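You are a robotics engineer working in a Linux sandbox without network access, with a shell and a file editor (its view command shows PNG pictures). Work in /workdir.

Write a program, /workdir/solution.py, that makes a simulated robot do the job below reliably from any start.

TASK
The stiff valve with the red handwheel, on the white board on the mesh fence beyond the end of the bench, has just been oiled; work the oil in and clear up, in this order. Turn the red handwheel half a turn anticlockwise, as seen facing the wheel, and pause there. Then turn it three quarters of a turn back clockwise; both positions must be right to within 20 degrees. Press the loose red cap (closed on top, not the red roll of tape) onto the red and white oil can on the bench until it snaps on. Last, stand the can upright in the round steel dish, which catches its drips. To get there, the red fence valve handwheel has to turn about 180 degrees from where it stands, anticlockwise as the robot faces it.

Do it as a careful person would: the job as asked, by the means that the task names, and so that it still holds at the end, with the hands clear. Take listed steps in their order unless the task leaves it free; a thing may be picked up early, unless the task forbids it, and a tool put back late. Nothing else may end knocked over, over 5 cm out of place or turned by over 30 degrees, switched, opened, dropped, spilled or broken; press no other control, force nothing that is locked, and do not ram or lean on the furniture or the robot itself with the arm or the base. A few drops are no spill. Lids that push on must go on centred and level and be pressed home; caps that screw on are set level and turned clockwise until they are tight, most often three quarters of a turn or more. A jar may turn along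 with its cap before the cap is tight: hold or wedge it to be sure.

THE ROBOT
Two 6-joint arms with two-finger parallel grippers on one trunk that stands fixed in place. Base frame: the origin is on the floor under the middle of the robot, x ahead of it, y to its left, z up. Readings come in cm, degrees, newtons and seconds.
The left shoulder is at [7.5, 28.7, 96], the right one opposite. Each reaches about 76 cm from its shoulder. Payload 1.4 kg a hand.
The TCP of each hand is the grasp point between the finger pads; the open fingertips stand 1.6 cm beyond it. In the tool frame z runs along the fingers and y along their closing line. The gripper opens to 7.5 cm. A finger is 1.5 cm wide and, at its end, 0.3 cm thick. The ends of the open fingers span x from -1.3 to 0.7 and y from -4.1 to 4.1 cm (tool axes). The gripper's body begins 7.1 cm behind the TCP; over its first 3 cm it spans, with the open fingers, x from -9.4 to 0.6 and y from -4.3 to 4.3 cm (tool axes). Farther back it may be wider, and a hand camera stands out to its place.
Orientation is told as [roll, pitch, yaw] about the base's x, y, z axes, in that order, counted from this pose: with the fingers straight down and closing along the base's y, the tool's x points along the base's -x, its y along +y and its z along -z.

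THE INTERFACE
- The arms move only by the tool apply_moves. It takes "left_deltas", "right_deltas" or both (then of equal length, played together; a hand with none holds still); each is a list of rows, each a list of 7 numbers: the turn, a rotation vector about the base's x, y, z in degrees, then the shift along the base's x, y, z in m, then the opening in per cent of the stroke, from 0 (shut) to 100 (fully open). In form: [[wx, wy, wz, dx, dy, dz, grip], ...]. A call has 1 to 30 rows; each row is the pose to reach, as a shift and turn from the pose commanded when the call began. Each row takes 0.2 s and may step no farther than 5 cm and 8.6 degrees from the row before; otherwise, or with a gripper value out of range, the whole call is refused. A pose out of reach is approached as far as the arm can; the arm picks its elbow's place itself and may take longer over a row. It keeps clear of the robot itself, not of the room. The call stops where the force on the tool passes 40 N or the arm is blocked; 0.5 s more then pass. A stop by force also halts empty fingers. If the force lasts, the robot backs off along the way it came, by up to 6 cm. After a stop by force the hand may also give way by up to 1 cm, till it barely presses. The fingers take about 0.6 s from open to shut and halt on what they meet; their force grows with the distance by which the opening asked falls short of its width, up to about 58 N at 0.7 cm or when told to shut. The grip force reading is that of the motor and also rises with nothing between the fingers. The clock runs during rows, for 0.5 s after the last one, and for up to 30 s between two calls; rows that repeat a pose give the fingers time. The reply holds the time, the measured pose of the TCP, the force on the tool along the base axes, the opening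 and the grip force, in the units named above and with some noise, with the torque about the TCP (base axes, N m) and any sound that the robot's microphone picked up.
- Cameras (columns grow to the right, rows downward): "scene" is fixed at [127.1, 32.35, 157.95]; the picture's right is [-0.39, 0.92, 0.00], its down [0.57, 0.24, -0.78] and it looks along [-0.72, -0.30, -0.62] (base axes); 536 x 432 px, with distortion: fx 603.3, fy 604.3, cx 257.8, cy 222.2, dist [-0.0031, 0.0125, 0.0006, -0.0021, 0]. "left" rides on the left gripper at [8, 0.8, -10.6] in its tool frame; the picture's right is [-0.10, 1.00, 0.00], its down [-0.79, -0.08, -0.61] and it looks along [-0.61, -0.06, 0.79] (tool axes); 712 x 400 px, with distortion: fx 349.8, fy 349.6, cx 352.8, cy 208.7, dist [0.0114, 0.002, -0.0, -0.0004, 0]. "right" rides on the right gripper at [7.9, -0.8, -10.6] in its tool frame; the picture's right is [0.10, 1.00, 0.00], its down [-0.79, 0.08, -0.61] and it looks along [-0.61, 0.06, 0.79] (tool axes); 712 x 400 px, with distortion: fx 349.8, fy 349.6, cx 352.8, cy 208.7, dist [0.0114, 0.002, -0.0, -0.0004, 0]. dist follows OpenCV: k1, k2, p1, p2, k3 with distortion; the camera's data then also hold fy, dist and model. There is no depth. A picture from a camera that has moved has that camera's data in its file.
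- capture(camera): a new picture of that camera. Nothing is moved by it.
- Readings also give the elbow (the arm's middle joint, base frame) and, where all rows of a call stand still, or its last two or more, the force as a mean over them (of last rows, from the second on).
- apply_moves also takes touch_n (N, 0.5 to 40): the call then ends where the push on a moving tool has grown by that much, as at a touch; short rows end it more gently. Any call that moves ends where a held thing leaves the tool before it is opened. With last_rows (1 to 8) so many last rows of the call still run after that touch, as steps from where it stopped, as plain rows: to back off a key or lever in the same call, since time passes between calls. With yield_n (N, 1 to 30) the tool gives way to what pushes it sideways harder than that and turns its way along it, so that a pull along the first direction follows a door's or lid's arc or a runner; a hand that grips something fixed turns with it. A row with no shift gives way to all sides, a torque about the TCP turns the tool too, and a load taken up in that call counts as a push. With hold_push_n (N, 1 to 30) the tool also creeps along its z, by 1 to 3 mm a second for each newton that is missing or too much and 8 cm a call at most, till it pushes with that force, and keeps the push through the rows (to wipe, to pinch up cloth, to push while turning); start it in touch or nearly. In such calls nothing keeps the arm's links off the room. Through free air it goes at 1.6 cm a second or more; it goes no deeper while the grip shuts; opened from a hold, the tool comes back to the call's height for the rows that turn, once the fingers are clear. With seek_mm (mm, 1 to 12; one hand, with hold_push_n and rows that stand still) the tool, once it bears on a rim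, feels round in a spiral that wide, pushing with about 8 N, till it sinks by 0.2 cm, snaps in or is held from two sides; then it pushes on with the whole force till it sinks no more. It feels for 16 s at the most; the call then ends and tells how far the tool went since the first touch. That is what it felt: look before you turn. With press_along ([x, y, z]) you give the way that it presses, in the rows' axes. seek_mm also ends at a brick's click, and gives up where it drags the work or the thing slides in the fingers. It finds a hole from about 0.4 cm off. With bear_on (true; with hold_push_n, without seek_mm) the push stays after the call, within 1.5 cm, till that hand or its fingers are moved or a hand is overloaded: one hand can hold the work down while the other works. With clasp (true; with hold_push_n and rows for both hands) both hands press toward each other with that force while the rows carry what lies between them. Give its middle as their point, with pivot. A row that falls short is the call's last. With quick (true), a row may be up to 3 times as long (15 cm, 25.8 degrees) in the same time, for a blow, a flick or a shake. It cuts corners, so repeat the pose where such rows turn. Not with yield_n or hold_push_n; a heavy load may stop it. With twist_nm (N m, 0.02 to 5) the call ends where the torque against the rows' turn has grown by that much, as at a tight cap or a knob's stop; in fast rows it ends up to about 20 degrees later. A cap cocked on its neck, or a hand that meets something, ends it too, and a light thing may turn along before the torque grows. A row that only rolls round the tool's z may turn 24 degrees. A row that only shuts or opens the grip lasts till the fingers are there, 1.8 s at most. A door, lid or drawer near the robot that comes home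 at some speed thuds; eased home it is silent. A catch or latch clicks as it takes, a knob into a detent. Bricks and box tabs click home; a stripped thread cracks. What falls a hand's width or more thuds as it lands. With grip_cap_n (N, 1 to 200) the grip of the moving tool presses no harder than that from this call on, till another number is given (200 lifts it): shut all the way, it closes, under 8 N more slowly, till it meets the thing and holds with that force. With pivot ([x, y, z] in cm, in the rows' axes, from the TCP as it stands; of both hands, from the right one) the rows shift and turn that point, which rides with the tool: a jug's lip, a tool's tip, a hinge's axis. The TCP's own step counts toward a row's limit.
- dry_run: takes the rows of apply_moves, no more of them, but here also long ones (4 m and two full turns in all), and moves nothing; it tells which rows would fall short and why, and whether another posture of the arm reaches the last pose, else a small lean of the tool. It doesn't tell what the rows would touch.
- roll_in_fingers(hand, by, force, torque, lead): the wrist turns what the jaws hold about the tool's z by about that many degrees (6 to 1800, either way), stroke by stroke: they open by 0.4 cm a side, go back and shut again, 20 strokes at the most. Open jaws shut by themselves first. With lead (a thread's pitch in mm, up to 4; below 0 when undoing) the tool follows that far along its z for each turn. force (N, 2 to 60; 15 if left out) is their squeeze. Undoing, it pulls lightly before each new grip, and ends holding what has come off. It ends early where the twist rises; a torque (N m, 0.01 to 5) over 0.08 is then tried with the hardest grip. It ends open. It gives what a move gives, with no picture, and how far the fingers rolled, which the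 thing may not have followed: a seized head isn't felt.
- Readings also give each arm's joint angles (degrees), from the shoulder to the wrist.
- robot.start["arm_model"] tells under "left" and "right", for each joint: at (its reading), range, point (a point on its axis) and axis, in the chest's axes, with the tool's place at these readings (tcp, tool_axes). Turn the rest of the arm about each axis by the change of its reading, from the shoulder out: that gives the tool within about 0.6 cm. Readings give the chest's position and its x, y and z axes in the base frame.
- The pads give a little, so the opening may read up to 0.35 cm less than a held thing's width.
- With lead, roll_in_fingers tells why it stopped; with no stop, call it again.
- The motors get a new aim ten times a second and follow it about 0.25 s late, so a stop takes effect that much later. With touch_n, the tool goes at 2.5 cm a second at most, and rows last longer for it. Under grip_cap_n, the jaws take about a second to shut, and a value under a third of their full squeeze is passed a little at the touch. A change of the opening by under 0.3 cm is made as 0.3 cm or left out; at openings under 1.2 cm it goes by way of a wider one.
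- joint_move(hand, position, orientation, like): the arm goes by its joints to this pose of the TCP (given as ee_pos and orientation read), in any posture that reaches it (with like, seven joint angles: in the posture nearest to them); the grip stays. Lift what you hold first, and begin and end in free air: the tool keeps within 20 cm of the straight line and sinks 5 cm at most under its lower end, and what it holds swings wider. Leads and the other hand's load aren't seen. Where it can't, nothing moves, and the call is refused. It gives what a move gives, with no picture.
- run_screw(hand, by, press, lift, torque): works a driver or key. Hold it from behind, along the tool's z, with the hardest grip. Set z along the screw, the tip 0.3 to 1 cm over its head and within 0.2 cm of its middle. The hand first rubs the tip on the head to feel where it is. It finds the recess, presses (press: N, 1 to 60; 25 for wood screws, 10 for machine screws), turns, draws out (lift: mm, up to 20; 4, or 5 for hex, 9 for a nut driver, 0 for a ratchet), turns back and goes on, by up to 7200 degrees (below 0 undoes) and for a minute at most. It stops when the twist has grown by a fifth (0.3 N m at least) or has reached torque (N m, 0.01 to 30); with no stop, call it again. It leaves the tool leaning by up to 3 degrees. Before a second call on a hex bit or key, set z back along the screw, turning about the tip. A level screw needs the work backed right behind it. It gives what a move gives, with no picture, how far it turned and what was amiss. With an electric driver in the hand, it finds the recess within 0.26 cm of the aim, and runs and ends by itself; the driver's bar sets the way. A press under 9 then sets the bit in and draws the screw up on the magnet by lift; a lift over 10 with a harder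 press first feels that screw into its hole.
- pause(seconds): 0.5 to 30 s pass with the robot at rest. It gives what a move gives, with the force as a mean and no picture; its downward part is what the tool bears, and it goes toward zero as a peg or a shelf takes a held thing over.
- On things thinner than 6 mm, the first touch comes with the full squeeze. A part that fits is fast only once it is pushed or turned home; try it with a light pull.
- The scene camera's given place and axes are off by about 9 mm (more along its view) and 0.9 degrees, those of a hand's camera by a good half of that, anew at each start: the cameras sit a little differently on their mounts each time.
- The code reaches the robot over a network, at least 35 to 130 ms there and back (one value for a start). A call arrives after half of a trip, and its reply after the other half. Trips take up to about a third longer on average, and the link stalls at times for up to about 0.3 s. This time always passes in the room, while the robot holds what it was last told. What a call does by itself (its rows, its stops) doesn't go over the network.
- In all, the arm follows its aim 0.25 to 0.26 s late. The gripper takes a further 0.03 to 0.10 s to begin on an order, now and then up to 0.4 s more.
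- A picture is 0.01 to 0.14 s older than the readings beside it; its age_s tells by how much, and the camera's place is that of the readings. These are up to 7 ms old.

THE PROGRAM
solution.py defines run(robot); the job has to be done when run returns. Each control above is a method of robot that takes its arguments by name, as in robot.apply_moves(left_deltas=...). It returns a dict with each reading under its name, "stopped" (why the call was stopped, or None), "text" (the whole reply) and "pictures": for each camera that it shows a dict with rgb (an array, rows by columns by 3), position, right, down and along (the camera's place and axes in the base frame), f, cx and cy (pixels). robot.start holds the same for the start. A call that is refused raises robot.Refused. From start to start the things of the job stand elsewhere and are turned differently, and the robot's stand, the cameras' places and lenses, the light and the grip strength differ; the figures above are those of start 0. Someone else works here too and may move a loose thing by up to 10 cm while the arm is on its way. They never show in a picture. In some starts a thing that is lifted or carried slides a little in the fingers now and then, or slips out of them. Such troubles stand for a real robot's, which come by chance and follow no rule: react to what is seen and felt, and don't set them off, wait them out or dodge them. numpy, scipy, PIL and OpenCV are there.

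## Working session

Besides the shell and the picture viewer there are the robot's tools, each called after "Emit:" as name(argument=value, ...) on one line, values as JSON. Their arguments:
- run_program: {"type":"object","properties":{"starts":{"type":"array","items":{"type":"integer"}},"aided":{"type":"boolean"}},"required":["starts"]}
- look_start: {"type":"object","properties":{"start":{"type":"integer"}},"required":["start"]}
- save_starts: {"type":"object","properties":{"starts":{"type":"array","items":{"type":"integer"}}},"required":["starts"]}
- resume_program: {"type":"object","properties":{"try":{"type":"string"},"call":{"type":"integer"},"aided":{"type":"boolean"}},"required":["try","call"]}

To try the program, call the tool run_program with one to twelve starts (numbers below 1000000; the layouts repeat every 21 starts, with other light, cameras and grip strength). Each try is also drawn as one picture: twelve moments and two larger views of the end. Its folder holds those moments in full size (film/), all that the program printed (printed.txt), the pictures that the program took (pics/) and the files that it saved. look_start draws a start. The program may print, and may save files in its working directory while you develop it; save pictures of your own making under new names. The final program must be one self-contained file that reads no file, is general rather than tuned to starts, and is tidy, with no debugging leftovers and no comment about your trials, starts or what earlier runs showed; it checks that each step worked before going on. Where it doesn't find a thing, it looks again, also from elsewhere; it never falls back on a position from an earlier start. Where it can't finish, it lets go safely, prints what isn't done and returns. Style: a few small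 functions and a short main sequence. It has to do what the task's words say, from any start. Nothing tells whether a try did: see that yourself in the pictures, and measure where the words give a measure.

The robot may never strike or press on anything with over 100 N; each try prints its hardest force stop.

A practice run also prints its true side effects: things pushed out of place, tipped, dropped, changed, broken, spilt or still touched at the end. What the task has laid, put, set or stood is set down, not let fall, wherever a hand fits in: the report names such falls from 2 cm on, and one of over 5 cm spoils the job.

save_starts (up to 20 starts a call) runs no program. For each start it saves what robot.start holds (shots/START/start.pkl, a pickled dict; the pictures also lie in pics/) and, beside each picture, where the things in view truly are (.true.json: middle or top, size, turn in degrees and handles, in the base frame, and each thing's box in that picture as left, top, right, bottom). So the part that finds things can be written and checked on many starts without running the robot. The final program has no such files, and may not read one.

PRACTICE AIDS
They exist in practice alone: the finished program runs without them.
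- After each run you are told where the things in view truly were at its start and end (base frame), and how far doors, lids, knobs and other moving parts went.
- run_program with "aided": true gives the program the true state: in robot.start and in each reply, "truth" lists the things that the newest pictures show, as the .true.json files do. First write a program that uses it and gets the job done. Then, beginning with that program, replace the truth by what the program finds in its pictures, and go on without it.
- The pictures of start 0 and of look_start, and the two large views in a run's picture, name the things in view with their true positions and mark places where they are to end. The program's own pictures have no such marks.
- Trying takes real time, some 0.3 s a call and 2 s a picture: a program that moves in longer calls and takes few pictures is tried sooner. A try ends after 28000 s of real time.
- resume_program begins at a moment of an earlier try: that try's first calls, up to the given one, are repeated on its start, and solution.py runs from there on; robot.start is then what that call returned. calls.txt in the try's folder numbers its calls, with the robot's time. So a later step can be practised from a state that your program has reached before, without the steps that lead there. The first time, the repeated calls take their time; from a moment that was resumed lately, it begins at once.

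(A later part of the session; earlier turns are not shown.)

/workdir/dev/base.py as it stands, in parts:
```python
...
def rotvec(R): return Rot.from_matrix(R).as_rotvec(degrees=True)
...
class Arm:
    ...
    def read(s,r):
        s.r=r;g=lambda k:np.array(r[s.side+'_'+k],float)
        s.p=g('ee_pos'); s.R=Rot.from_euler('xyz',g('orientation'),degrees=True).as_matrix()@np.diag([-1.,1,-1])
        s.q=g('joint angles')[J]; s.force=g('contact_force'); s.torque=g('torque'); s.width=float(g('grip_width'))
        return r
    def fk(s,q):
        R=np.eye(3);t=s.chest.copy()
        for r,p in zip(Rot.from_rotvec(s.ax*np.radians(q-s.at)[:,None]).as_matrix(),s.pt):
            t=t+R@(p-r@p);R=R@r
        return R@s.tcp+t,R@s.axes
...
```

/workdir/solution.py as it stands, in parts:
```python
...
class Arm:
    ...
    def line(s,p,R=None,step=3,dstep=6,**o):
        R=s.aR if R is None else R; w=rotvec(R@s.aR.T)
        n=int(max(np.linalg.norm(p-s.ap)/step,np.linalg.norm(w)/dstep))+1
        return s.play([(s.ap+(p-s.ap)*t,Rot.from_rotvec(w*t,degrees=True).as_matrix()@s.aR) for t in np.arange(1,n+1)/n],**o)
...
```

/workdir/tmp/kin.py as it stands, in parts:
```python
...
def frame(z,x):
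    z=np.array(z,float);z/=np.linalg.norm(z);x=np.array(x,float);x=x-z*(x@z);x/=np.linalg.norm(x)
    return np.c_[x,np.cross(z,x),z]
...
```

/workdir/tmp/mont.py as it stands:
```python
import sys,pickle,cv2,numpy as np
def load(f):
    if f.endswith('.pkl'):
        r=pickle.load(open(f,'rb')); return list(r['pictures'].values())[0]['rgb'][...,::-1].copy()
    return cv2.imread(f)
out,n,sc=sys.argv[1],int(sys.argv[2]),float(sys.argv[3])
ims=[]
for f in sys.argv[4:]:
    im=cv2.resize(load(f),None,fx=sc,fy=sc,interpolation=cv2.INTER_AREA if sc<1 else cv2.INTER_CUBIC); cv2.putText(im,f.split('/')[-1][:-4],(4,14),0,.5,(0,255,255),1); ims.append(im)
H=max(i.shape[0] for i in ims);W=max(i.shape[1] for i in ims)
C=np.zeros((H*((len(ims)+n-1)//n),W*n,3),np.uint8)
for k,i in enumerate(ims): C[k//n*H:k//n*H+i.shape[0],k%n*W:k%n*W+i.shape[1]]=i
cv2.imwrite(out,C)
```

Emit:
run_program(starts=[10], aided=true)

```text
start 10: the program ran to its end; ended at 97 s after 100 calls; force stops 0; side effects: none; picture: runs/013_start10/film.png
truly, at the start (base frame, cm): red fence valve handwheel middle [40.9, -31.3, 68.4], turned to 360.0 degrees (shut 0.0, open 1440.0); penetrating oil can middle [48.8, 20.8, 80.1], turned -46.0 degrees; steel parts dish middle [49.6, 41.6, 74.1], turned -78.0 degrees; red tie tab middle [52.5, -33.1, 76.9], turned to -0.0 degrees (shut 0.0, open 25.0)
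truly, at the end (base frame, cm): red fence valve handwheel middle [40.9, -31.3, 68.4], turned to 360.0 degrees (shut 0.0, open 1440.0); penetrating oil can middle [47.6, 20.8, 80.1], turned -45.0 degrees; steel parts dish middle [49.6, 41.6, 74.1], turned -78.0 degrees; lid middle [47.6, 20.8, 87.3], turned 142.0 degrees; brass test port cap middle [79.3, 15.4, 78.9], turned 135.0 degrees; copper elbow middle [56.6, 56.6, 73.2], turned 135.0 degrees; white valve adapter middle [68.9, 51.3, 74.8], turned -150.0 degrees; red tie tab middle [52.5, -33.1, 76.9], turned to -0.0 degrees (shut 0.0, open 25.0)
truly, parts that move: red fence valve handwheel turns from 0 (shut) to 1440 (open) degrees: 360 at the start, 360 to 360 on the way, 360 at the end; red tie tab turns from 0 (shut) to 25 (open) degrees: -0 at the start, -0 to -0 on the way, -0 at the end; green bench valve handwheel turns from 0 (shut) to 1440 (open) degrees: 0 at the start, 0 to 0 on the way, 0 at the end
F   7 off [ 0.45 -0.2  -0.38] -1.1 F [-3.3  1.2  8.4] [49.1, 20.5, 80.3] [49.6, 20.4, 87.5] []
F   3 off [ 0.48 -0.23 -0.24] -1.0 F [-3.4  1.6  2.5] [49.1, 20.5, 80.3] [49.5, 20.4, 87.5] []
F   0 off [ 0.51 -0.2  -0.13] -1.0 F [ 0.   1.1 -0.7] [49.1, 20.6, 80.3] [49.5, 20.4, 87.4] []
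F  -2 off [ 0.53 -0.05 -0.03] -1.0 F [ 4.5 -1.2 -4.8] [49.1, 20.6, 80.2] [49.5, 20.4, 87.4] []
F  -4 off [ 0.24 -0.01  0.03] -0.3 F [ 2.1 -0.4 -3.5] [48.7, 20.6, 80.3] [49.1, 20.5, 87.5] []
17_l_ can [49.4  20.37 73.01] 0.24
17_l_ cap [49.42 20.37 88.43] rel [-0.29  0.05 -0.58] tilt [0.74 3.37 0.  ] 0.93 0.98 dR [1.53 1.93 0.87]
  cap-can [ 0.02 -0.   15.42]
F   0 off [-0.13 -0.05 -0.09] 0.4 F [ 6.6 -1.   0.6] [48.3, 20.7, 80.3] [48.8, 20.6, 87.5] []
F   2 off [-0.24  0.02 -0.19] 0.5 F [ 3.8 -0.3  3.3] [48.3, 20.7, 80.3] [48.7, 20.6, 87.5] []
F   5 off [-0.28  0.12 -0.32] 0.7 F [-0.3  0.1  6.3] [48.3, 20.7, 80.3] [48.7, 20.6, 87.5] []
F   8 off [-0.35  0.03 -0.41] 0.8 F [ 0.5 -0.5  9.8] [48.3, 20.7, 80.3] [48.7, 20.6, 87.5] []
F  11 off [-0.43  0.08 -0.55] 1.1 F [-1.2  0.1 12.1] [48.3, 20.7, 80.3] [48.7, 20.6, 87.5] []
F  14 off [-0.59  0.23 -0.73] 1.2 F [-4.1  0.6 16.7] [48.2, 20.7, 80.2] [48.6, 20.6, 87.4] []
F  17 off [-0.69  0.18 -1.25] 1.6 F [-3.6  1.3 22. ] [48.3, 20.7, 80.3] [48.7, 20.6, 87.4] []
F  18 off [ 0.06  0.01 -1.42] -0.3 F [-2.9  0.  20.6] [48.8, 20.7, 80.4] [49.6, 20.4, 87.6] []
18_l_ can [49.51 20.11 71.59] 0.13
18_l_ cap [49.26 20.37 87.01] rel [-0.27  0.03 -0.55] tilt [1.47 6.36 0.  ] 0.99 0.98 dR [ 1.23 -0.24  1.14]
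  cap-can [-0.25  0.26 15.42]
F  14 off [ 0.91 -0.21 -0.69] -2.8 F [-4.6  0.7 17.7] [49.1, 20.6, 80.5] [50.2, 20.3, 87.6] []
F  10 off [ 0.8  -0.13 -0.5 ] -1.6 F [-0.8  0.2  9.3] [49.0, 20.6, 80.5] [50.0, 20.4, 87.6] []
F   6 off [ 0.28  0.03 -0.38] -0.4 F [-1.2 -1.3  5.3] [48.6, 20.7, 80.3] [49.3, 20.5, 87.5] []
F   2 off [ 0.23  0.01 -0.25] -0.4 F [3.2 0.1 1.1] [48.5, 20.7, 80.3] [49.1, 20.6, 87.5] []
F   0 off [ 0.22 -0.04 -0.17] -0.5 F [ 3.6 -1.2 -1.5] [48.5, 20.7, 80.3] [49.1, 20.6, 87.5] []
F  -2 off [ 0.21 -0.01 -0.1 ] -0.5 F [ 3.9 -1.8 -3.9] [48.5, 20.7, 80.3] [49.1, 20.6, 87.5] []
F  -4 off [ 0.06 -0.09 -0.02] -0.2 F [ 2.  -0.3 -5.7] [48.2, 20.7, 80.4] [48.9, 20.5, 87.5] []
19_l_ can [49.07 20.31 73.16] 0.20
19_l_ cap [49.2  20.28 88.47] rel [-0.33  0.04 -0.49] tilt [0.72 4.84 0.  ] 0.99 0.98 dR [1.71 2.05 0.77]
  cap-can [ 0.13 -0.03 15.32]
F   0 off [-0.08 -0.01 -0.19] 0.2 F [ 1.9 -0.2 -2. ] [48.2, 20.7, 80.3] [48.8, 20.6, 87.5] []
```

```bash
cd /workdir; grep -E '^F|cap-can|STOP' runs/013_start10/printed.txt | cut -c1-200
```

```text
  cap-can [-0.07  0.08 17.04]
  cap-can [ 0.06  0.2  16.97]
  cap-can [ 0.06  0.   15.91]
F   2 off [-0.11  0.04 -0.17] 0.1 F [ 0.7 -0.2  5. ] [48.9, 20.8, 80.1] [49.0, 20.7, 87.4] []
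F   4 off [-0.17  0.03 -0.29] 0.1 F [0.5 1.3 5.7] [48.9, 20.8, 80.1] [49.0, 20.7, 87.4] []
  cap-can [-0.22  0.07 15.79]
F   0 off [ 0.03  0.11 -0.12] -0.4 F [-4.   2.6  3.3] [48.9, 20.7, 80.1] [49.0, 20.7, 87.4] []
F  -2 off [ 0.18 -0.05  0.09] -0.9 F [-5.   2.3 -0.2] [49.0, 20.7, 80.2] [49.2, 20.7, 87.6] []
F  -4 off [ 1.09 -0.28  1.22] -2.7 F [-1.2 -0.1 -3.1] [49.2, 20.7, 80.2] [50.2, 20.4, 88.6] []
  cap-can [ 0.62 -0.13 16.69]
F   0 off [-0.58  0.09  0.47] 2.0 F [ 0.6 -0.2 -2.4] [48.8, 20.8, 80.1] [48.4, 20.8, 88.0] []
F   2 off [-0.58  0.03  0.21] 1.6 F [ 0.8 -0.1  2.6] [48.8, 20.8, 80.1] [48.5, 20.7, 87.8] []
F   5 off [-0.43  0.05 -0.23] 0.8 F [-0.3  0.1  5.2] [48.8, 20.8, 80.1] [48.7, 20.7, 87.5] []
F   8 off [-0.41  0.   -0.45] 0.7 F [-3.3  0.5 10.5] [48.7, 20.8, 80.1] [48.8, 20.8, 87.4] []
  cap-can [-0.24 -0.01 15.78]
F   4 off [ 0.03 -0.04 -0.28] -0.5 F [-5.1  1.8  9.1] [48.9, 20.7, 80.1] [49.1, 20.6, 87.5] []
F   0 off [ 0.21  0.08 -0.06] -0.9 F [-8.2  1.8  2. ] [49.0, 20.7, 80.2] [49.2, 20.6, 87.5] []
F  -2 off [ 0.62 -0.12  0.52] -1.5 F [-2.9 -0.4  0. ] [49.0, 20.7, 80.2] [49.6, 20.4, 88.0] []
F  -4 off [ 1.23 -0.31  1.76] -2.8 F [-0.9 -0.1 -0.7] [48.8, 20.8, 80.1] [50.3, 20.2, 89.2] []
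  cap-can [ 1.19 -0.47 17.71]
F   0 off [-0.78  0.14  0.92] 2.8 F [ 2.3  0.5 -2.8] [48.8, 20.8, 80.1] [48.2, 20.8, 88.5] []
F   2 off [-0.73  0.12  0.61] 2.1 F [-0.5  0.4  3.1] [48.8, 20.8, 80.1] [48.3, 20.8, 88.2] []
F   5 off [-0.45  0.11 -0.09] 1.3 F [-0.4  0.6  3.7] [48.8, 20.8, 80.1] [48.6, 20.7, 87.6] []
F   8 off [-0.33  0.19 -0.49] 0.8 F [-1.7  0.  10.5] [48.7, 20.8, 80.1] [48.8, 20.8, 87.3] []
F  11 off [-0.24  0.12 -0.58] 0.2 F [-2.2  0.5 15.7] [48.8, 20.8, 80.1] [48.9, 20.7, 87.3] ['heard: snap']
F  12 off [-0.24  0.09 -0.63] 0.2 F [-3.7  0.3 16. ] [48.8, 20.8, 80.1] [48.9, 20.7, 87.3] []
  cap-can [-0.37  0.1  15.71]
F   8 off [ 0.42 -0.03 -0.43] -1.0 F [-6.   0.7 11.8] [49.1, 20.7, 80.2] [49.6, 20.6, 87.4] []
F   4 off [ 0.51  0.03 -0.25] -1.3 F [-6.5  1.9  6.2] [49.2, 20.7, 80.3] [49.6, 20.6, 87.4] []
F   0 off [ 0.51 -0.12 -0.06] -1.3 F [ 0.9 -0.4 -0.3] [49.2, 20.7, 80.3] [49.6, 20.6, 87.4] []
F  -2 off [ 0.47 -0.16  0.  ] -0.9 F [-1.   0.2 -4.9] [49.1, 20.7, 80.2] [49.5, 20.6, 87.4] []
F  -4 off [ 0.46 -0.14  0.05] -0.9 F [ 4.  -1.1 -4.3] [49.0, 20.6, 80.2] [49.4, 20.4, 87.4] []
  cap-can [ 0.01 -0.02 15.45]
F   0 off [ 0.26 -0.18 -0.08] -0.4 F [ 5.7 -1.7 -2.3] [48.9, 20.6, 80.2] [49.3, 20.5, 87.4] []
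F   2 off [ 0.02 -0.13 -0.2 ] 0.1 F [ 3.8 -0.8 -0.1] [48.8, 20.6, 80.2] [49.1, 20.5, 87.4] []
F   5 off [-0.42  0.08 -0.42] 1.2 F [2.  0.  4.8] [48.6, 20.6, 80.1] [48.6, 20.6, 87.3] []
F   8 off [-0.5   0.07 -0.56] 1.1 F [ 0.7 -0.5 10.9] [48.6, 20.7, 80.1] [48.6, 20.6, 87.3] []
F  11 off [-0.56  0.15 -0.69] 1.1 F [-1.3 -0.9 13.6] [48.6, 20.6, 80.1] [48.6, 20.6, 87.3] []
F  14 off [-0.67  0.08 -0.87] 1.5 F [-4.2  0.5 18.7] [48.6, 20.6, 80.1] [48.6, 20.6, 87.3] []
F  15 off [-0.52  0.11 -1.01] 0.8 F [-6.   0.5 20.3] [48.7, 20.6, 80.1] [48.8, 20.6, 87.3] []
  cap-can [-0.18  0.03 15.6 ]
F  11 off [ 0.33 -0.15 -0.57] -1.4 F [-4.6  1.5 17. ] [49.1, 20.6, 80.2] [49.5, 20.4, 87.4] []
F   7 off [ 0.45 -0.2  -0.38] -1.1 F [-3.3  1.2  8.4] [49.1, 20.5, 80.3] [49.6, 20.4, 87.5] []
F   3 off [ 0.48 -0.23 -0.24] -1.0 F [-3.4  1.6  2.5] [49.1, 20.5, 80.3] [49.5, 20.4, 87.5] []
F   0 off [ 0.51 -0.2  -0.13] -1.0 F [ 0.   1.1 -0.7] [49.1, 20.6, 80.3] [49.5, 20.4, 87.4] []
F  -2 off [ 0.53 -0.05 -0.03] -1.0 F [ 4.5 -1.2 -4.8] [49.1, 20.6, 80.2] [49.5, 20.4, 87.4] []
F  -4 off [ 0.24 -0.01  0.03] -0.3 F [ 2.1 -0.4 -3.5] [48.7, 20.6, 80.3] [49.1, 20.5, 87.5] []
  cap-can [ 0.02 -0.   15.42]
F   0 off [-0.13 -0.05 -0.09] 0.4 F [ 6.6 -1.   0.6] [48.3, 20.7, 80.3] [48.8, 20.6, 87.5] []
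F   2 off [-0.24  0.02 -0.19] 0.5 F [ 3.8 -0.3  3.3] [48.3, 20.7, 80.3] [48.7, 20.6, 87.5] []
F   5 off [-0.28  0.12 -0.32] 0.7 F [-0.3  0.1  6.3] [48.3, 20.7, 80.3] [48.7, 20.6, 87.5] []
F   8 off [-0.35  0.03 -0.41] 0.8 F [ 0.5 -0.5  9.8] [48.3, 20.7, 80.3] [48.7, 20.6, 87.5] []
F  11 off [-0.43  0.08 -0.55] 1.1 F [-1.2  0.1 12.1] [48.3, 20.7, 80.3] [48.7, 20.6, 87.5] []
F  14 off [-0.59  0.23 -0.73] 1.2 F [-4.1  0.6 16.7] [48.2, 20.7, 80.2] [48.6, 20.6, 87.4] []
F  17 off [-0.69  0.18 -1.25] 1.6 F [-3.6  1.3 22. ] [48.3, 20.7, 80.3] [48.7, 20.6, 87.4] []
F  18 off [ 0.06  0.01 -1.42] -0.3 F [-2.9  0.  20.6] [48.8, 20.7, 80.4] [49.6, 20.4, 87.6] []
  cap-can [-0.25  0.26 15.42]
F  14 off [ 0.91 -0.21 -0.69] -2.8 F [-4.6  0.7 17.7] [49.1, 20.6, 80.5] [50.2, 20.3, 87.6] []
F  10 off [ 0.8  -0.13 -0.5 ] -1.6 F [-0.8  0.2  9.3] [49.0, 20.6, 80.5] [50.0, 20.4, 87.6] []
F   6 off [ 0.28  0.03 -0.38] -0.4 F [-1.2 -1.3  5.3] [48.6, 20.7, 80.3] [49.3, 20.5, 87.5] []
F   2 off [ 0.23  0.01 -0.25] -0.4 F [3.2 0.1 1.1] [48.5, 20.7, 80.3] [49.1, 20.6, 87.5] []
F   0 off [ 0.22 -0.04 -0.17] -0.5 F [ 3.6 -1.2 -1.5] [48.5, 20.7, 80.3] [49.1, 20.6, 87.5] []
F  -2 off [ 0.21 -0.01 -0.1 ] -0.5 F [ 3.9 -1.8 -3.9] [48.5, 20.7, 80.3] [49.1, 20.6, 87.5] []
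F  -4 off [ 0.06 -0.09 -0.02] -0.2 F [ 2.  -0.3 -5.7] [48.2, 20.7, 80.4] [48.9, 20.5, 87.5] []
  cap-can [ 0.13 -0.03 15.32]
F   0 off [-0.08 -0.01 -0.19] 0.2 F [ 1.9 -0.2 -2. ] [48.2, 20.7, 80.3] [48.8, 20.6, 87.5] []
```

```bash
cd /workdir; cat > tmp/t8.py <<'E'
exec(open('dev/base.py').read())
class Rb: start=pickle.load(open('shots/10/start.pkl','rb'))
L=Arm(Rb,'left')
log=pickle.load(open('runs/013_start10/log.pkl','rb'))+pickle.load(open('runs/011_start10/log.pkl','rb'))[:-1]
D=[];T=[]
for aim,q,F,M in log:
    Jm=np.array([np.r_[(L.fk(q+d)[0]-L.fk(q-d)[0])/100,np.radians(rotvec(L.fk(q+d)[1]@L.fk(q-d)[1].T))]/np.radians(1) for d in .5*np.eye(6)])
    T.append(Jm@np.r_[F,M]);D.append(np.radians(q-aim))
D=np.array(D);T=np.array(T)
for j in range(6):
    k=np.polyfit(D[:,j],T[:,j],1);print(j,k,'res',np.std(T[:,j]-np.polyval(k,D[:,j])),'range',np.degrees(D[:,j].min()),np.degrees(D[:,j].max()))
print(Jm)
E
python tmp/t8.py
```

```text
0 [2.27 0.01] res 0.269598492409193 range -0.28254114721179135 0.3177253523019985
1 [73.23 -0.1 ] res 0.5442238561322098 range -7.027601763026933 1.8930055401649868
2 [80.57  0.06] res 0.6984700901083937 range -4.5085423348080695 0.8751559593031573
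3 [10.45  0.05] res 0.4118296860482046 range -13.957961278731187 1.5360763311704826
4 [ 1.8  -0.02] res 0.10766290265986614 range -0.5427578521564698 0.5225271640256324
5 [7.16 0.01] res 0.05095437641903637 range -0.26372091200960013 0.44791115174960455
[[-0.1  -0.43  0.    0.   -0.   -1.  ]
 [-0.08  0.02 -0.42  0.21  0.98 -0.  ]
 [-0.33  0.07 -0.36  0.21  0.98 -0.  ]
 [-0.19  0.04 -0.15  0.21  0.98 -0.  ]
 [ 0.04  0.16 -0.    0.64 -0.13  0.76]
 [-0.01 -0.04  0.   -0.73  0.18  0.65]]
```

```bash
cd /workdir; cat runs/006_start19/solution.py | sed -n '/^def run/,$p'; cat runs/006_start19/printed.txt | cut -c1-200 | head -30; ls runs/006_start19 runs/005_start19; cat tmp/t5.py
```

```text
def run(robot):
    L,Rt=Arm(robot,'left'),Arm(robot,'right')
    w=np.array(truth(robot.start,'handwheel')['centre']); n=unit([1,-1,0])
    R=leaning(-45,45)
    def pose(a,back=0):
        Ra=turn(n,a)@R
        return w+Ra@np.array([0.3,0,0.8-back]),Ra
    def arc(a,b,back=0,**o):
        k=int(abs(a-b)/5)+1
        return Rt.play([pose(t,back) for t in np.linspace(a,b,k+1)[1:]],**o)
    k=[0]
    def see(tag):
        Rt.show(tag);r=snap(robot,'right',f'w{k[0]:02d}');k[0]+=1
        t=truth(r,'handwheel');print('    now',t and t['now'], Rt.r.get('sound'))
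    Rt.swing(w-12*R[:,2]+[0,0,14],leaning(-45,60),seed=[0,50,130,-45,125,30])
    Rt.line(*pose(0,6));see('pre')
    arc(0,30,6);see('pre30')
    Rt.line(*pose(30),step=1);see('in')
    Rt.play([pose(30)]*5,grip=0);see('grip')
    for a in (30,10,-10):
        arc(a,a-20);see('turn%d'%(a-20))
    Rt.play([pose(-30)]*4,grip=100);see('open')
    arc(-30,0);see('back')
    Rt.play([pose(0)]*5,grip=0);see('grip lobes')
    arc(0,-30);see('turn')
    arc(-30,30);see('turn back')
    Rt.play([pose(30)]*4,grip=100);see('open')
    Rt.line(*pose(30,8));Rt.line(w-12*R[:,2]+[0,0,14],leaning(-45,60))
    L.swing(np.array([62,36,98.]),leaning(5,30));L.show()
    L.line(np.array([69,36,88.]),leaning(5,20));L.show()
    L.line(np.array([69,36,81.]));L.show()
    for z in np.arange(80,73,-1.):
        r=L.line(np.array([69,36,z]),step=.5,touch_n=6);L.show('probe')
        if r['stopped']:print(r['text']);break
    snap(robot,'left','g2');snap(robot,'scene','gs2')
    L.line(np.array([69,36,90.]))
swing [ 17.08  -2.24 123.9   43.21 116.22  58.55] err 0.00
pre t 4.3 p [ 38.23 -28.35  72.07] dp [0.08 0.2  0.21] dR [0.53 0.03 0.15] F [-1.1  0.3  3.4] T [ 0.05  0.06 -0.02] w 7.51 0.1 q [ 16.  34. 143. -23. 128.  52.]
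    now 360.0 None
pre30 t 6.3 p [ 36.98 -29.76  71.52] dp [0.05 0.01 0.12] dR [-0.33 -0.08  0.35] F [1.5 2.  3.7] T [-0.06  0.11 -0.03] w 7.51 0.1 q [  3.  50. 163. -84. 107.  52.]
    now 360.0 None
in t 8.2 p [ 41.65 -31.2   68.17] dp [0.23 0.08 0.44] dR [ 0.13 -0.85 -0.08] F [-1.4  1.9  0.3] T [-0.02 -0.09 -0.1 ] w 7.51 0.1 q [ -1.  58. 150. -80. 104.  50.]
    now 360.0 None
grip t 10.2 p [ 41.23 -31.47  67.71] dp [-0.2  -0.19 -0.02] dR [-0.57  0.33 -0.62] F [-1.  -0.5  0.1] T [ 0.   -0.1   0.01] w 5.03 54.2 q [ -1.  59. 150. -79. 105.  50.]
    now 360.1 None
turn10 t 11.9 p [ 41.21 -31.45  67.79] dp [-0.04  0.    0.16] dR [ 0.35 -0.8  -0.41] F [-4.9 -0.2  0.4] T [ 0.08 -0.26  0.02] w 5.03 53.8 q [  6.  49. 143. -50. 118.  46.]
    now 378.6 None
turn-10 t 13.5 p [ 41.14 -31.47  67.91] dp [0.09 0.18 0.28] dR [ 0.78 -0.76 -0.  ] F [-4.1 -0.1  5.4] T [ 0.14  0.13 -0.14] w 5.03 53.8 q [ 12.  48. 130. -21. 131.  44.]
    now 398.1 None
turn-30 t 15.2 p [ 41.08 -31.52  68.05] dp [0.2  0.3  0.32] dR [ 0.77 -0.51 -0.07] F [-5.1 -1.8  5.5] T [ 0.09 -0.1  -0.04] w 5.03 53.4 q [ 16.  55. 112.   9. 142.  47.]
    now 418.1 None
open t 16.8 p [ 41.1  -31.57  68.07] dp [0.23 0.25 0.34] dR [ 0.69 -0.49 -0.03] F [-1.5 -1.1  2.5] T [ 0.06  0.04 -0.03] w 7.51 0.1 q [ 16.  55. 112.   9. 142.  47.]
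    now 418.1 None
back t 19.0 p [ 40.93 -31.59  67.28] dp [-0.22 -0.04 -0.34] dR [-0.64  0.77  0.11] F [ 1.5  1.4 -2.1] T [-0.06  0.06 -0.04] w 7.51 0.0 q [  9.  48. 136. -34. 125.  44.]
    now 418.1 None
grip lobes t 20.8 p [ 41.08 -31.41  67.34] dp [-0.07  0.14 -0.28] dR [0.02 0.12 0.33] F [ 1.5  0.9 -0.4] T [-0.19 -0.04 -0.11] w 5.14 54.3 q [  9.  48. 137. -35. 125.  44.]
    now 418.0 None
turn t 22.9 p [ 40.78 -31.45  67.59] dp [-0.09  0.38 -0.14] dR [1.71 0.01 0.07] F [-2.7 -2.   2.3] T [ 0.06  0.05 -0.11] w 5.14 54.2 q [ 16.  56. 112.   8. 140.  46.]
    now 446.6 None
turn back t 26.1 p [ 41.08 -31.27  67.24] dp [-0.34  0.01 -0.49] dR [-0.66  2.06  0.39] F [ 3.8  1.2 -1. ] T [-0.17  0.05  0.05] w 5.14 53.7 q [ -1.  58. 149. -76. 104.  49.]
    now 390.4 None
open t 27.7 p [ 41.49 -31.23  67.7 ] dp [ 0.07  0.05 -0.03] dR [-0.58  0.33  0.28] F [1.6 0.  1.4] T [-0.04  0.12  0.05] w 7.51 0.0 q [ -1.  58. 149. -78. 104.  50.]
    now 390.3 None
swing [-6.45 25.2  92.51  2.3  88.75 -0.72] err 0.00
 t 33.7 p [62.06 35.87 98.81] dp [ 0.06 -0.13  0.81] dR [ 0.01 -0.6   0.31] F [ 1.1 -1.4  2.4] T [0.   0.1  0.08] w 7.51 0.0 q [-6. 25. 92.  3. 89. -0.]
 t 35.3 p [68.67 36.11 88.21] dp [-0.33  0.11  0.21] dR [0.03 0.5  0.09] F [-5.  -0.7  0.9] T [-0.03  0.11 -0.02] w 7.51 0.1 q [ -6.  46.  91. -26.  89.  -0.]
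runs/005_start19:
calls.txt
film
film.png
g0.pkl
g2.pkl
gs.pkl
gs1.pkl
gs2.pkl
pics
printed.txt
solution.py

runs/006_start19:
calls.txt
film
film.png
g2.pkl
gs2.pkl
pics
printed.txt
solution.py
w00.pkl
w01.pkl
w02.pkl
w03.pkl
w04.pkl
w05.pkl
w06.pkl
w07.pkl
w08.pkl
w09.pkl
w10.pkl
w11.pkl
w12.pkl
exec(open('dev/base.py').read());exec(open('dev/vis.py').read())
import glob,time,json,sys
def truthof(s):
    T={}
    for c in('scene','left','right'):
        for t in json.load(open(f'shots/{s}/pics/000_{c}.true.json'))['things']: T.setdefault(t['name'],np.array(t['centre']))
    w=T['red fence valve handwheel'];return w,w+[25.6,39.8,5.9],T['penetrating oil can'],T['steel parts dish']
ims=[]
for s in range(int(sys.argv[1]),int(sys.argv[2])):
    st=pickle.load(open(f'shots/{s}/start.pkl','rb'));w,cap,can,dish=truthof(s)
    for h in('scene','left'):
        t0=time.time();v=View(st['pictures'][h])
        if h=='scene':
            F=level(v)[1];room=np.degrees(np.arctan2(F[1,0],F[0,0]))%90;v.R=turn(UP,room)@(F@turn(UP,90*np.round((room-np.degrees(np.arctan2(F[1,0],F[0,0])))/90))).T@v.R;hid=np.zeros(v.grey.shape,bool)
        else:
            R=Rot.from_euler('xyz',st[h+'_orientation'],degrees=True).as_matrix()@np.diag([-1.,1,-1]);p=np.array(st[h+'_ee_pos'])
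            tcp,d,e=find_tcp([v],p,R);dR=straighten(v,p,tcp,room);hid=hand_mask(v,p,dR@R,7.5)
            im=(255*(v.rgb[...,::-1]/255)**.6).astype(np.uint8).copy();cv2.drawContours(im,cv2.findContours(hid.astype(np.uint8),cv2.RETR_LIST,cv2.CHAIN_APPROX_NONE)[0],-1,(0,255,0),1);ims.append(im)
        C=caps_on_bench(v,hid)
        E=edge_map(v,1.3,hid);G=grid([58,20,BENCH],[27,38,0],.4)
        sc=shape_score(v,E,can_lines,G)+.25*red_foot(v,G);i=sc.argmax();s2=sc[np.linalg.norm(G-G[i],axis=1)>4].max()
        sd=shape_score(v,E,dish_lines,G);j=sd.argmax();d2=sd[np.linalg.norm(G-G[j],axis=1)>4].max()
        print(s,h[0],'room %.1f'%room,'cap',*(['%.2f %.2f'%C[0][:2],(C[0][2]-cap)[:2].round(1),'%.2f'%(C[1][0] if len(C)>1 else 0)] if C else []),'| can %.2f/%.2f'%(sc[i],s2),(G[i]-can)[:2].round(1),'| dish %.2f/%.2f'%(sd[j],d2),(G[j]-dish)[:2].round(1),'%.1fs'%(time.time()-t0))
cv2.imwrite('tmp/m.png',np.hstack(ims[:2]))
```

```bash
cd /workdir; python tmp/mont.py tmp/m.png 3 0.9 runs/006_start19/w{00,01,02,04,06,07,08,10,12}.pkl
```

```text
(no output)
```

View /workdir/tmp/m.png

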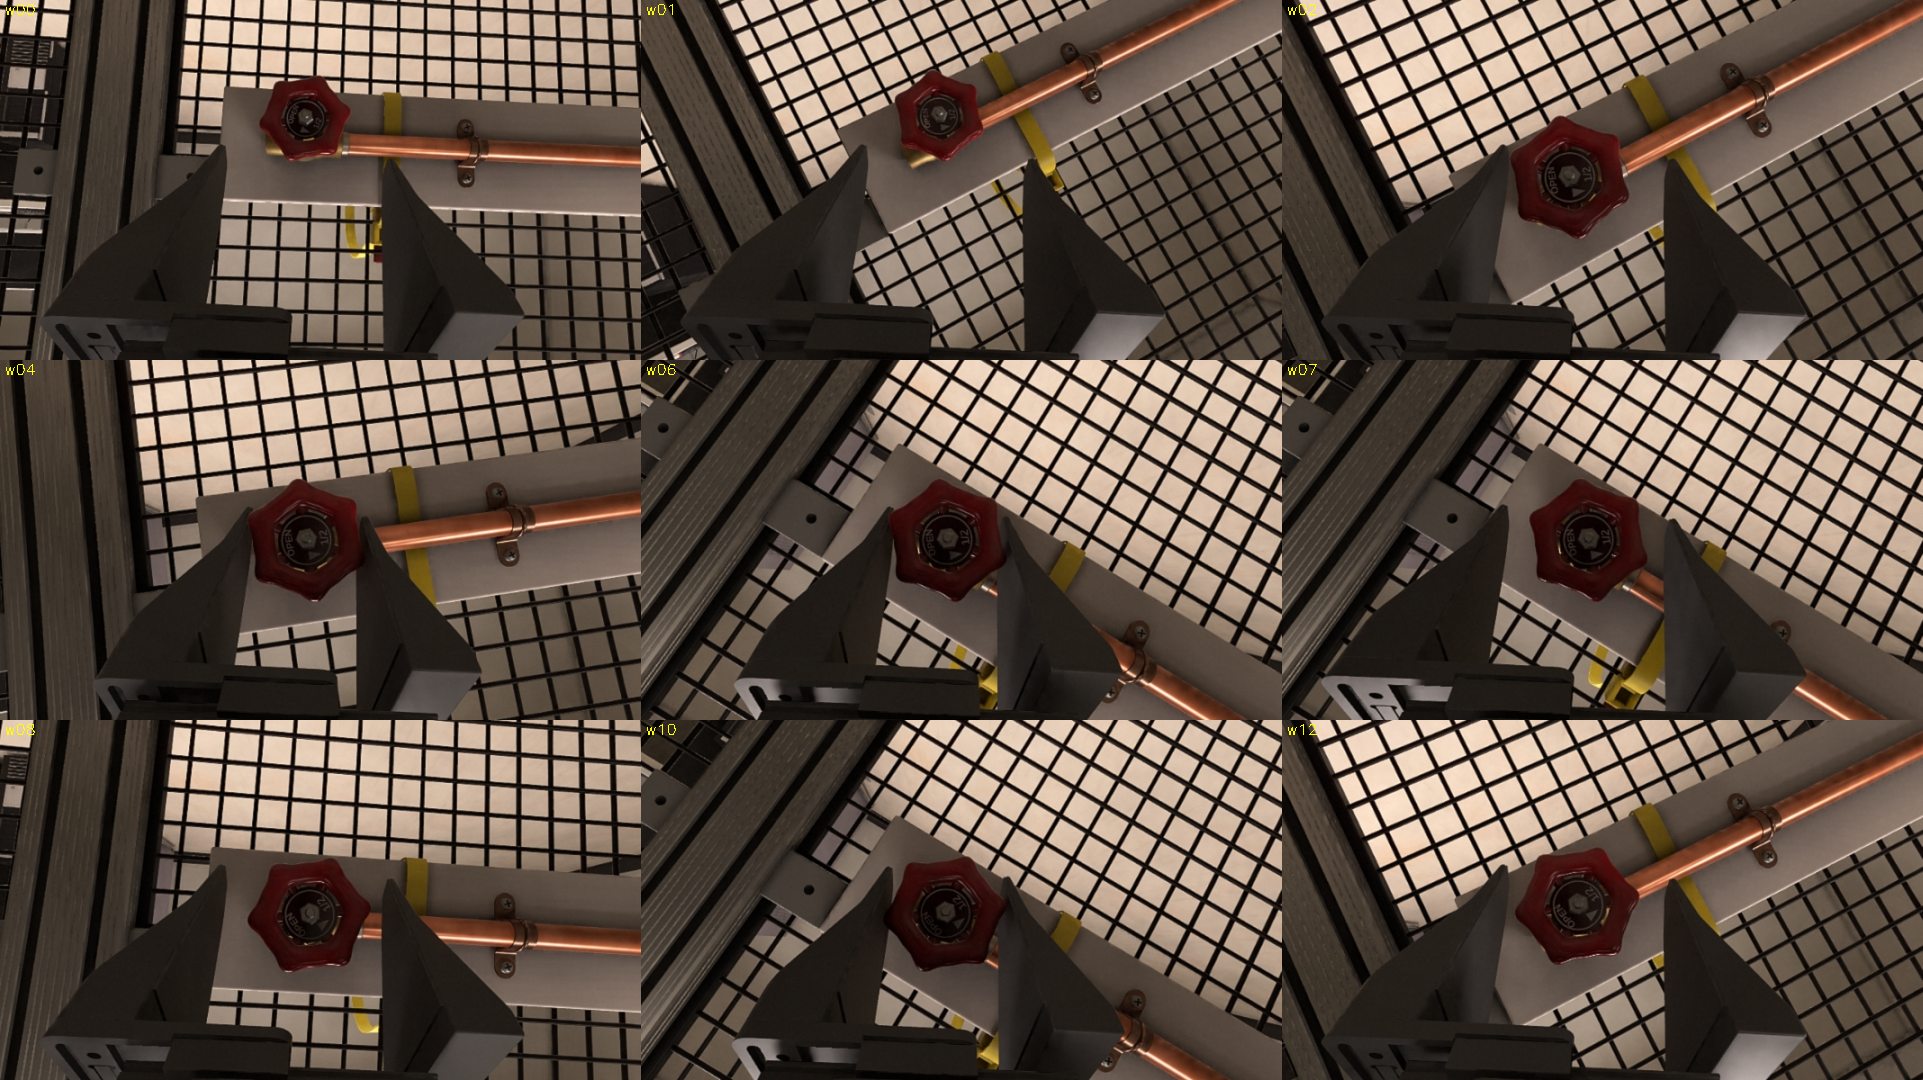

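```bash
mkdir -p /workdir/src; cd /workdir; cat > src/1_arm.py <<'E'
"""Works the oil into the fence valve, snaps the cap onto the oil can and stands the can in the dish.

Lengths are in cm, angles in degrees, forces in newtons, all in the robot's base frame.
"""
from collections import namedtuple

import cv2
import numpy as np
from scipy.optimize import least_squares
from scipy.spatial.transform import Rotation

UP = np.array([0., 0., 1.])
TOOL_DOWN = np.diag([-1., 1., -1.])


class Failed(Exception):
    """A step did not go as it should."""


# ---------------------------------------------------------------- geometry

def unit(v):
    return np.asarray(v, float) / np.linalg.norm(v)


def rotation(vector):
    return Rotation.from_rotvec(vector, degrees=True).as_matrix()


def rotvec(R):
    return Rotation.from_matrix(R).as_rotvec(degrees=True)


def bearing(v):
    return np.degrees(np.arctan2(v[1], v[0]))


def ahead(heading):
    return rotation(heading * UP)[:, 0]


def apart(a, b):
    """Distance as seen from above."""
    return np.linalg.norm((a - b)[..., :2], axis=-1)


def leaning(heading, dip):
    """Tool axes with the fingers along heading and dip below the level, the camera underneath."""
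    return rotation(heading * UP) @ rotation([0, dip - 90, 0]) @ TOOL_DOWN


# ---------------------------------------------------------------- the arms

class Arm:
    """One arm with soft joints: its aim is the goal plus what friction and the load take away."""
    JOINTS = [0, 1, 3, 4, 5, 6]
    STIFFNESS = np.array([80., 80., 80., 10., 10., 10.])  # N m / rad

    def __init__(self, robot, side):
        self.robot, self.side = robot, side
        model = robot.start["arm_model"][side]
        self.at, self.points, self.axes, limits = (
            np.array(model[key], float)[self.JOINTS] for key in ("at", "point", "axis", "range"))
        self.low, self.high = limits.T
        self.chest = np.array(robot.start["chest position"], float)
        self.base = self.chest + self.points[0]
        self.tool = np.array(model["tcp"]), Rotation.from_matrix(np.transpose(model["tool_axes"])).as_matrix()
        self.slack = np.eye(3)  # true tool axes = read tool axes @ slack
        self.opening, self.push = 100., 0.
        self.read(robot.start)
        self.restart()

    def read(self, reply):
        def reading(name):
            return np.array(reply[f"{self.side}_{name}"], float)
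        self.p, self.width = reading("ee_pos"), float(reading("grip_width"))
        self.R = Rotation.from_euler("xyz", reading("orientation"), degrees=True).as_matrix() @ TOOL_DOWN
        self.q = self.solve(self.p, self.R, reading("joint angles")[self.JOINTS])[0]
        self.force = reading("contact_force")

    def restart(self):
        """Takes the measured pose as the commanded one."""
        self.told = self.p, self.R
        self.goal, self.aim, self.trim = self.q, self.q, np.zeros(6)

    def forward(self, q):
        """TCP, tool axes and Jacobian (per radian) at the joint angles q."""
        R, t, axes, points = np.eye(3), self.chest, [], []
        for step, axis, point in zip(rotation(self.axes * (q - self.at)[:, None]), self.axes, self.points):
            axes.append(R @ axis)
            points.append(R @ point + t)
            R, t = R @ step, t + R @ (point - step @ point)
        p = R @ self.tool[0] + t
        return p, R @ self.tool[1], np.hstack([np.cross(axes, p - points), axes]).T

    def solve(self, p, R, q):
        """Joint angles nearest to a pose as read, and by how much they miss it."""
        weight = np.array([1, 1, 1, 20, 20, 20.])
        for _ in range(40):
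            at, axes, jacobian = self.forward(q)
            miss, A = np.r_[p - at, np.radians(rotvec(R @ axes.T))] * weight, jacobian * weight[:, None]
            step = np.degrees(np.linalg.solve(A.T @ A + (.01 + np.linalg.norm(miss)) * np.eye(6), A.T @ miss))
            q, before = np.clip(q + step / max(1, np.abs(step).max() / 25), self.low, self.high), q
            if np.abs(q - before).max() < .01:
                break
        return q, np.linalg.norm(miss)

    def joints(self, p, R, seed=None):
        """Joint angles that give the tool this true pose, or None."""
        if seed is None:
            seed = np.array([-bearing(p - self.base), 40, 100, 0, 90, 0])
        q, miss = self.solve(p, R @ self.slack.T, seed)
        return q if miss < .3 else None

    def pose(self):
        """The true pose that the arm is meant to have."""
        p, R, _ = self.forward(self.goal)
        return p, R @ self.slack

    def send(self, poses, **options):
        """Plays poses of the TCP as rows and returns the replies' text."""
        text = ""
        for first in range(0, len(poses), 30):
            part = poses[first:first + 30]
            rows = [[*rotvec(R @ self.told[1].T).tolist(), *((p - self.told[0]) / 100).tolist(), self.opening]
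                    for p, R in part]
            reply = self.robot.apply_moves(**{f"{self.side}_deltas": rows}, **options)
            self.read(reply)
            self.told, text = part[-1], text + reply["text"]
            if reply["stopped"]:
                self.push = 0.
                self.restart()
                raise Failed(reply["stopped"])
        return text

    def follow(self, goals, speed=3.):
        """Goes through joint goals, starting and ending gently, at about speed cm a row."""
        aims = [self.aim] + [np.clip(q + self.trim - np.degrees(self.forward(q)[2][2] / 100 * self.push / self.STIFFNESS),
                                     self.low, self.high) for q in goals]
        path = np.vstack([np.linspace(a, b, 2 + int(np.abs(b - a).max() / 3))[1:] for a, b in zip(aims, aims[1:])])
        path = np.vstack([aims[0], path])
        poses = [self.forward(q)[:2] for q in path]
        length = np.cumsum([0] + [max(np.linalg.norm(a[0] - b[0]), np.linalg.norm(rotvec(a[1] @ b[1].T)) / 1.8) + 1e-6
                                  for a, b in zip(poses, poses[1:])])
        t = np.linspace(0, 1, 2 + int(length[-1] / speed))[1:]
        stops = length[-1] * (t - np.sin(2 * np.pi * t) / (6 * np.pi))
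        rows = np.transpose([np.interp(stops, length, column) for column in path.T])
        self.goal, self.aim = goals[-1], aims[-1]
        return self.send([self.forward(q)[:2] for q in rows])

    def through(self, poses, speed=3.):
        """Goes through true poses that lie close together."""
        goals = [self.goal]
        for p, R in poses:
            goals.append(self.joints(p, R, goals[-1]))
            if goals[-1] is None:
                raise Failed(f"the {self.side} arm can't reach {np.round(p)}")
        return self.follow(goals[1:], speed)

    def swing(self, p, R):
        """Goes to a pose by the joints, through free air."""
        goal = self.joints(p, R)
        if goal is None:
            raise Failed(f"the {self.side} arm can't reach {np.round(p)}")
        self.trim = np.zeros(6)
        self.follow([goal])

    def slide(self, p, R=None, speed=2.):
        """Goes to a pose in a straight line."""
        p0, R0 = self.pose()
        turn = np.zeros(3) if R is None else rotvec(R @ R0.T)
        steps = np.linspace(0, 1, 2 + int(np.linalg.norm(p - p0) / 2 + np.linalg.norm(turn) / 6))[1:]
        return self.through([(p0 + (p - p0) * t, rotation(turn * t) @ R0) for t in steps], speed)

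    def settle(self, within=.15):
        """Trims the aim till the arm has really arrived."""
        p, R, _ = self.forward(self.goal)
        for _ in range(5):
            if np.linalg.norm(p - self.p) < within and np.linalg.norm(rotvec(R @ self.R.T)) < 7 * within:
                break
            self.trim = self.trim + .75 * np.clip(self.goal - self.q, -4, 4)
            self.follow([self.goal])

    def place(self, p, R=None, within=.15, speed=2.):
        self.slide(p, R, speed)
        self.settle(within)

    def grip(self, opening, force=200):
        self.opening = float(opening)
        self.send([self.told] * (4 if opening else 7), grip_cap_n=force)
E
cat > dev/collect.py <<'E'
import pickle
def run(robot):
    L,R=Arm(robot,'left'),Arm(robot,'right');out=[]
    def snap(cam,tag):
        r=robot.capture(camera=cam);a={'left':L,'right':R}.get(cam)
        out.append(dict(tag=tag,cam=cam,pic=r['pictures'][cam],truth=r['truth'],p=a and a.p,R=a and a.R))
    R.swing(np.array([30,-26,96.]),leaning(-35,80));snap('right','fence')
    L.swing(np.array([32,26,106.]),leaning(-12,72));snap('left','look')
    R.swing(np.array([34,-10,106.]),leaning(50,70));snap('right','look');snap('scene','look')
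    print(L.q.round(),R.q.round(),L.p-L.pose()[0],R.p-R.pose()[0])
    L.swing(np.array([44,22,102.]),leaning(-10,80));snap('left','near');snap('right','near');snap('scene','near')
    pickle.dump(dict(start=dict(robot.start),shots=out),open('data.pkl','wb'))
E
cat src/1_arm.py dev/collect.py > solution.py
cat > tmp/t9.py <<'E'
exec(open('src/1_arm.py').read())
import pickle,time
class Rb: start=pickle.load(open('shots/10/start.pkl','rb'))
L,R=Arm(Rb,'left'),Arm(Rb,'right')
for a,p,h,d in((R,[30,-26,96],-35,80),(L,[32,26,106],-12,72),(R,[34,-10,106],50,70),(L,[44,22,102],-10,80),(R,[73,1.4,75.5],25,15),(R,[41,-31,68],-45,45),(L,[70,5,75],-21,38),(L,[70,5,75],-21,48)):
    t=time.time();print(a.joints(np.array(p,float),leaning(h,d)),time.time()-t)
E
python tmp/t9.py
```

```text
[  7.1582457   -5.94967646 113.79014493  64.71315392  96.6930499
  41.72088099] 0.0009627342224121094
[ 8.63625584 -6.22128479 91.57452568 76.67696914 88.96159521 -3.20348892] 0.0009927749633789062
[ 34.83700998   9.94513359  75.09678143  75.60088356  84.86892349
 -14.29000972] 0.0012118816375732422
[11.82895944 29.19611961 57.55274919 83.25745658 90.31828424  1.79696803] 0.0015423297882080078
[ 2.51237039e+01  9.21372749e+01  3.26684896e+01 -1.98056052e+01
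  9.01230202e+01  2.69882984e-02] 0.0012395381927490234
[ 10.02458754  46.71864656 136.90716921 -33.44567215 125.40841995
  45.30609582] 0.0007600784301757812
[21.40253731 81.73054474 37.03682543  9.23375333 90.31700441  0.2442275 ] 0.0008819103240966797
None 0.0055370330810546875
```

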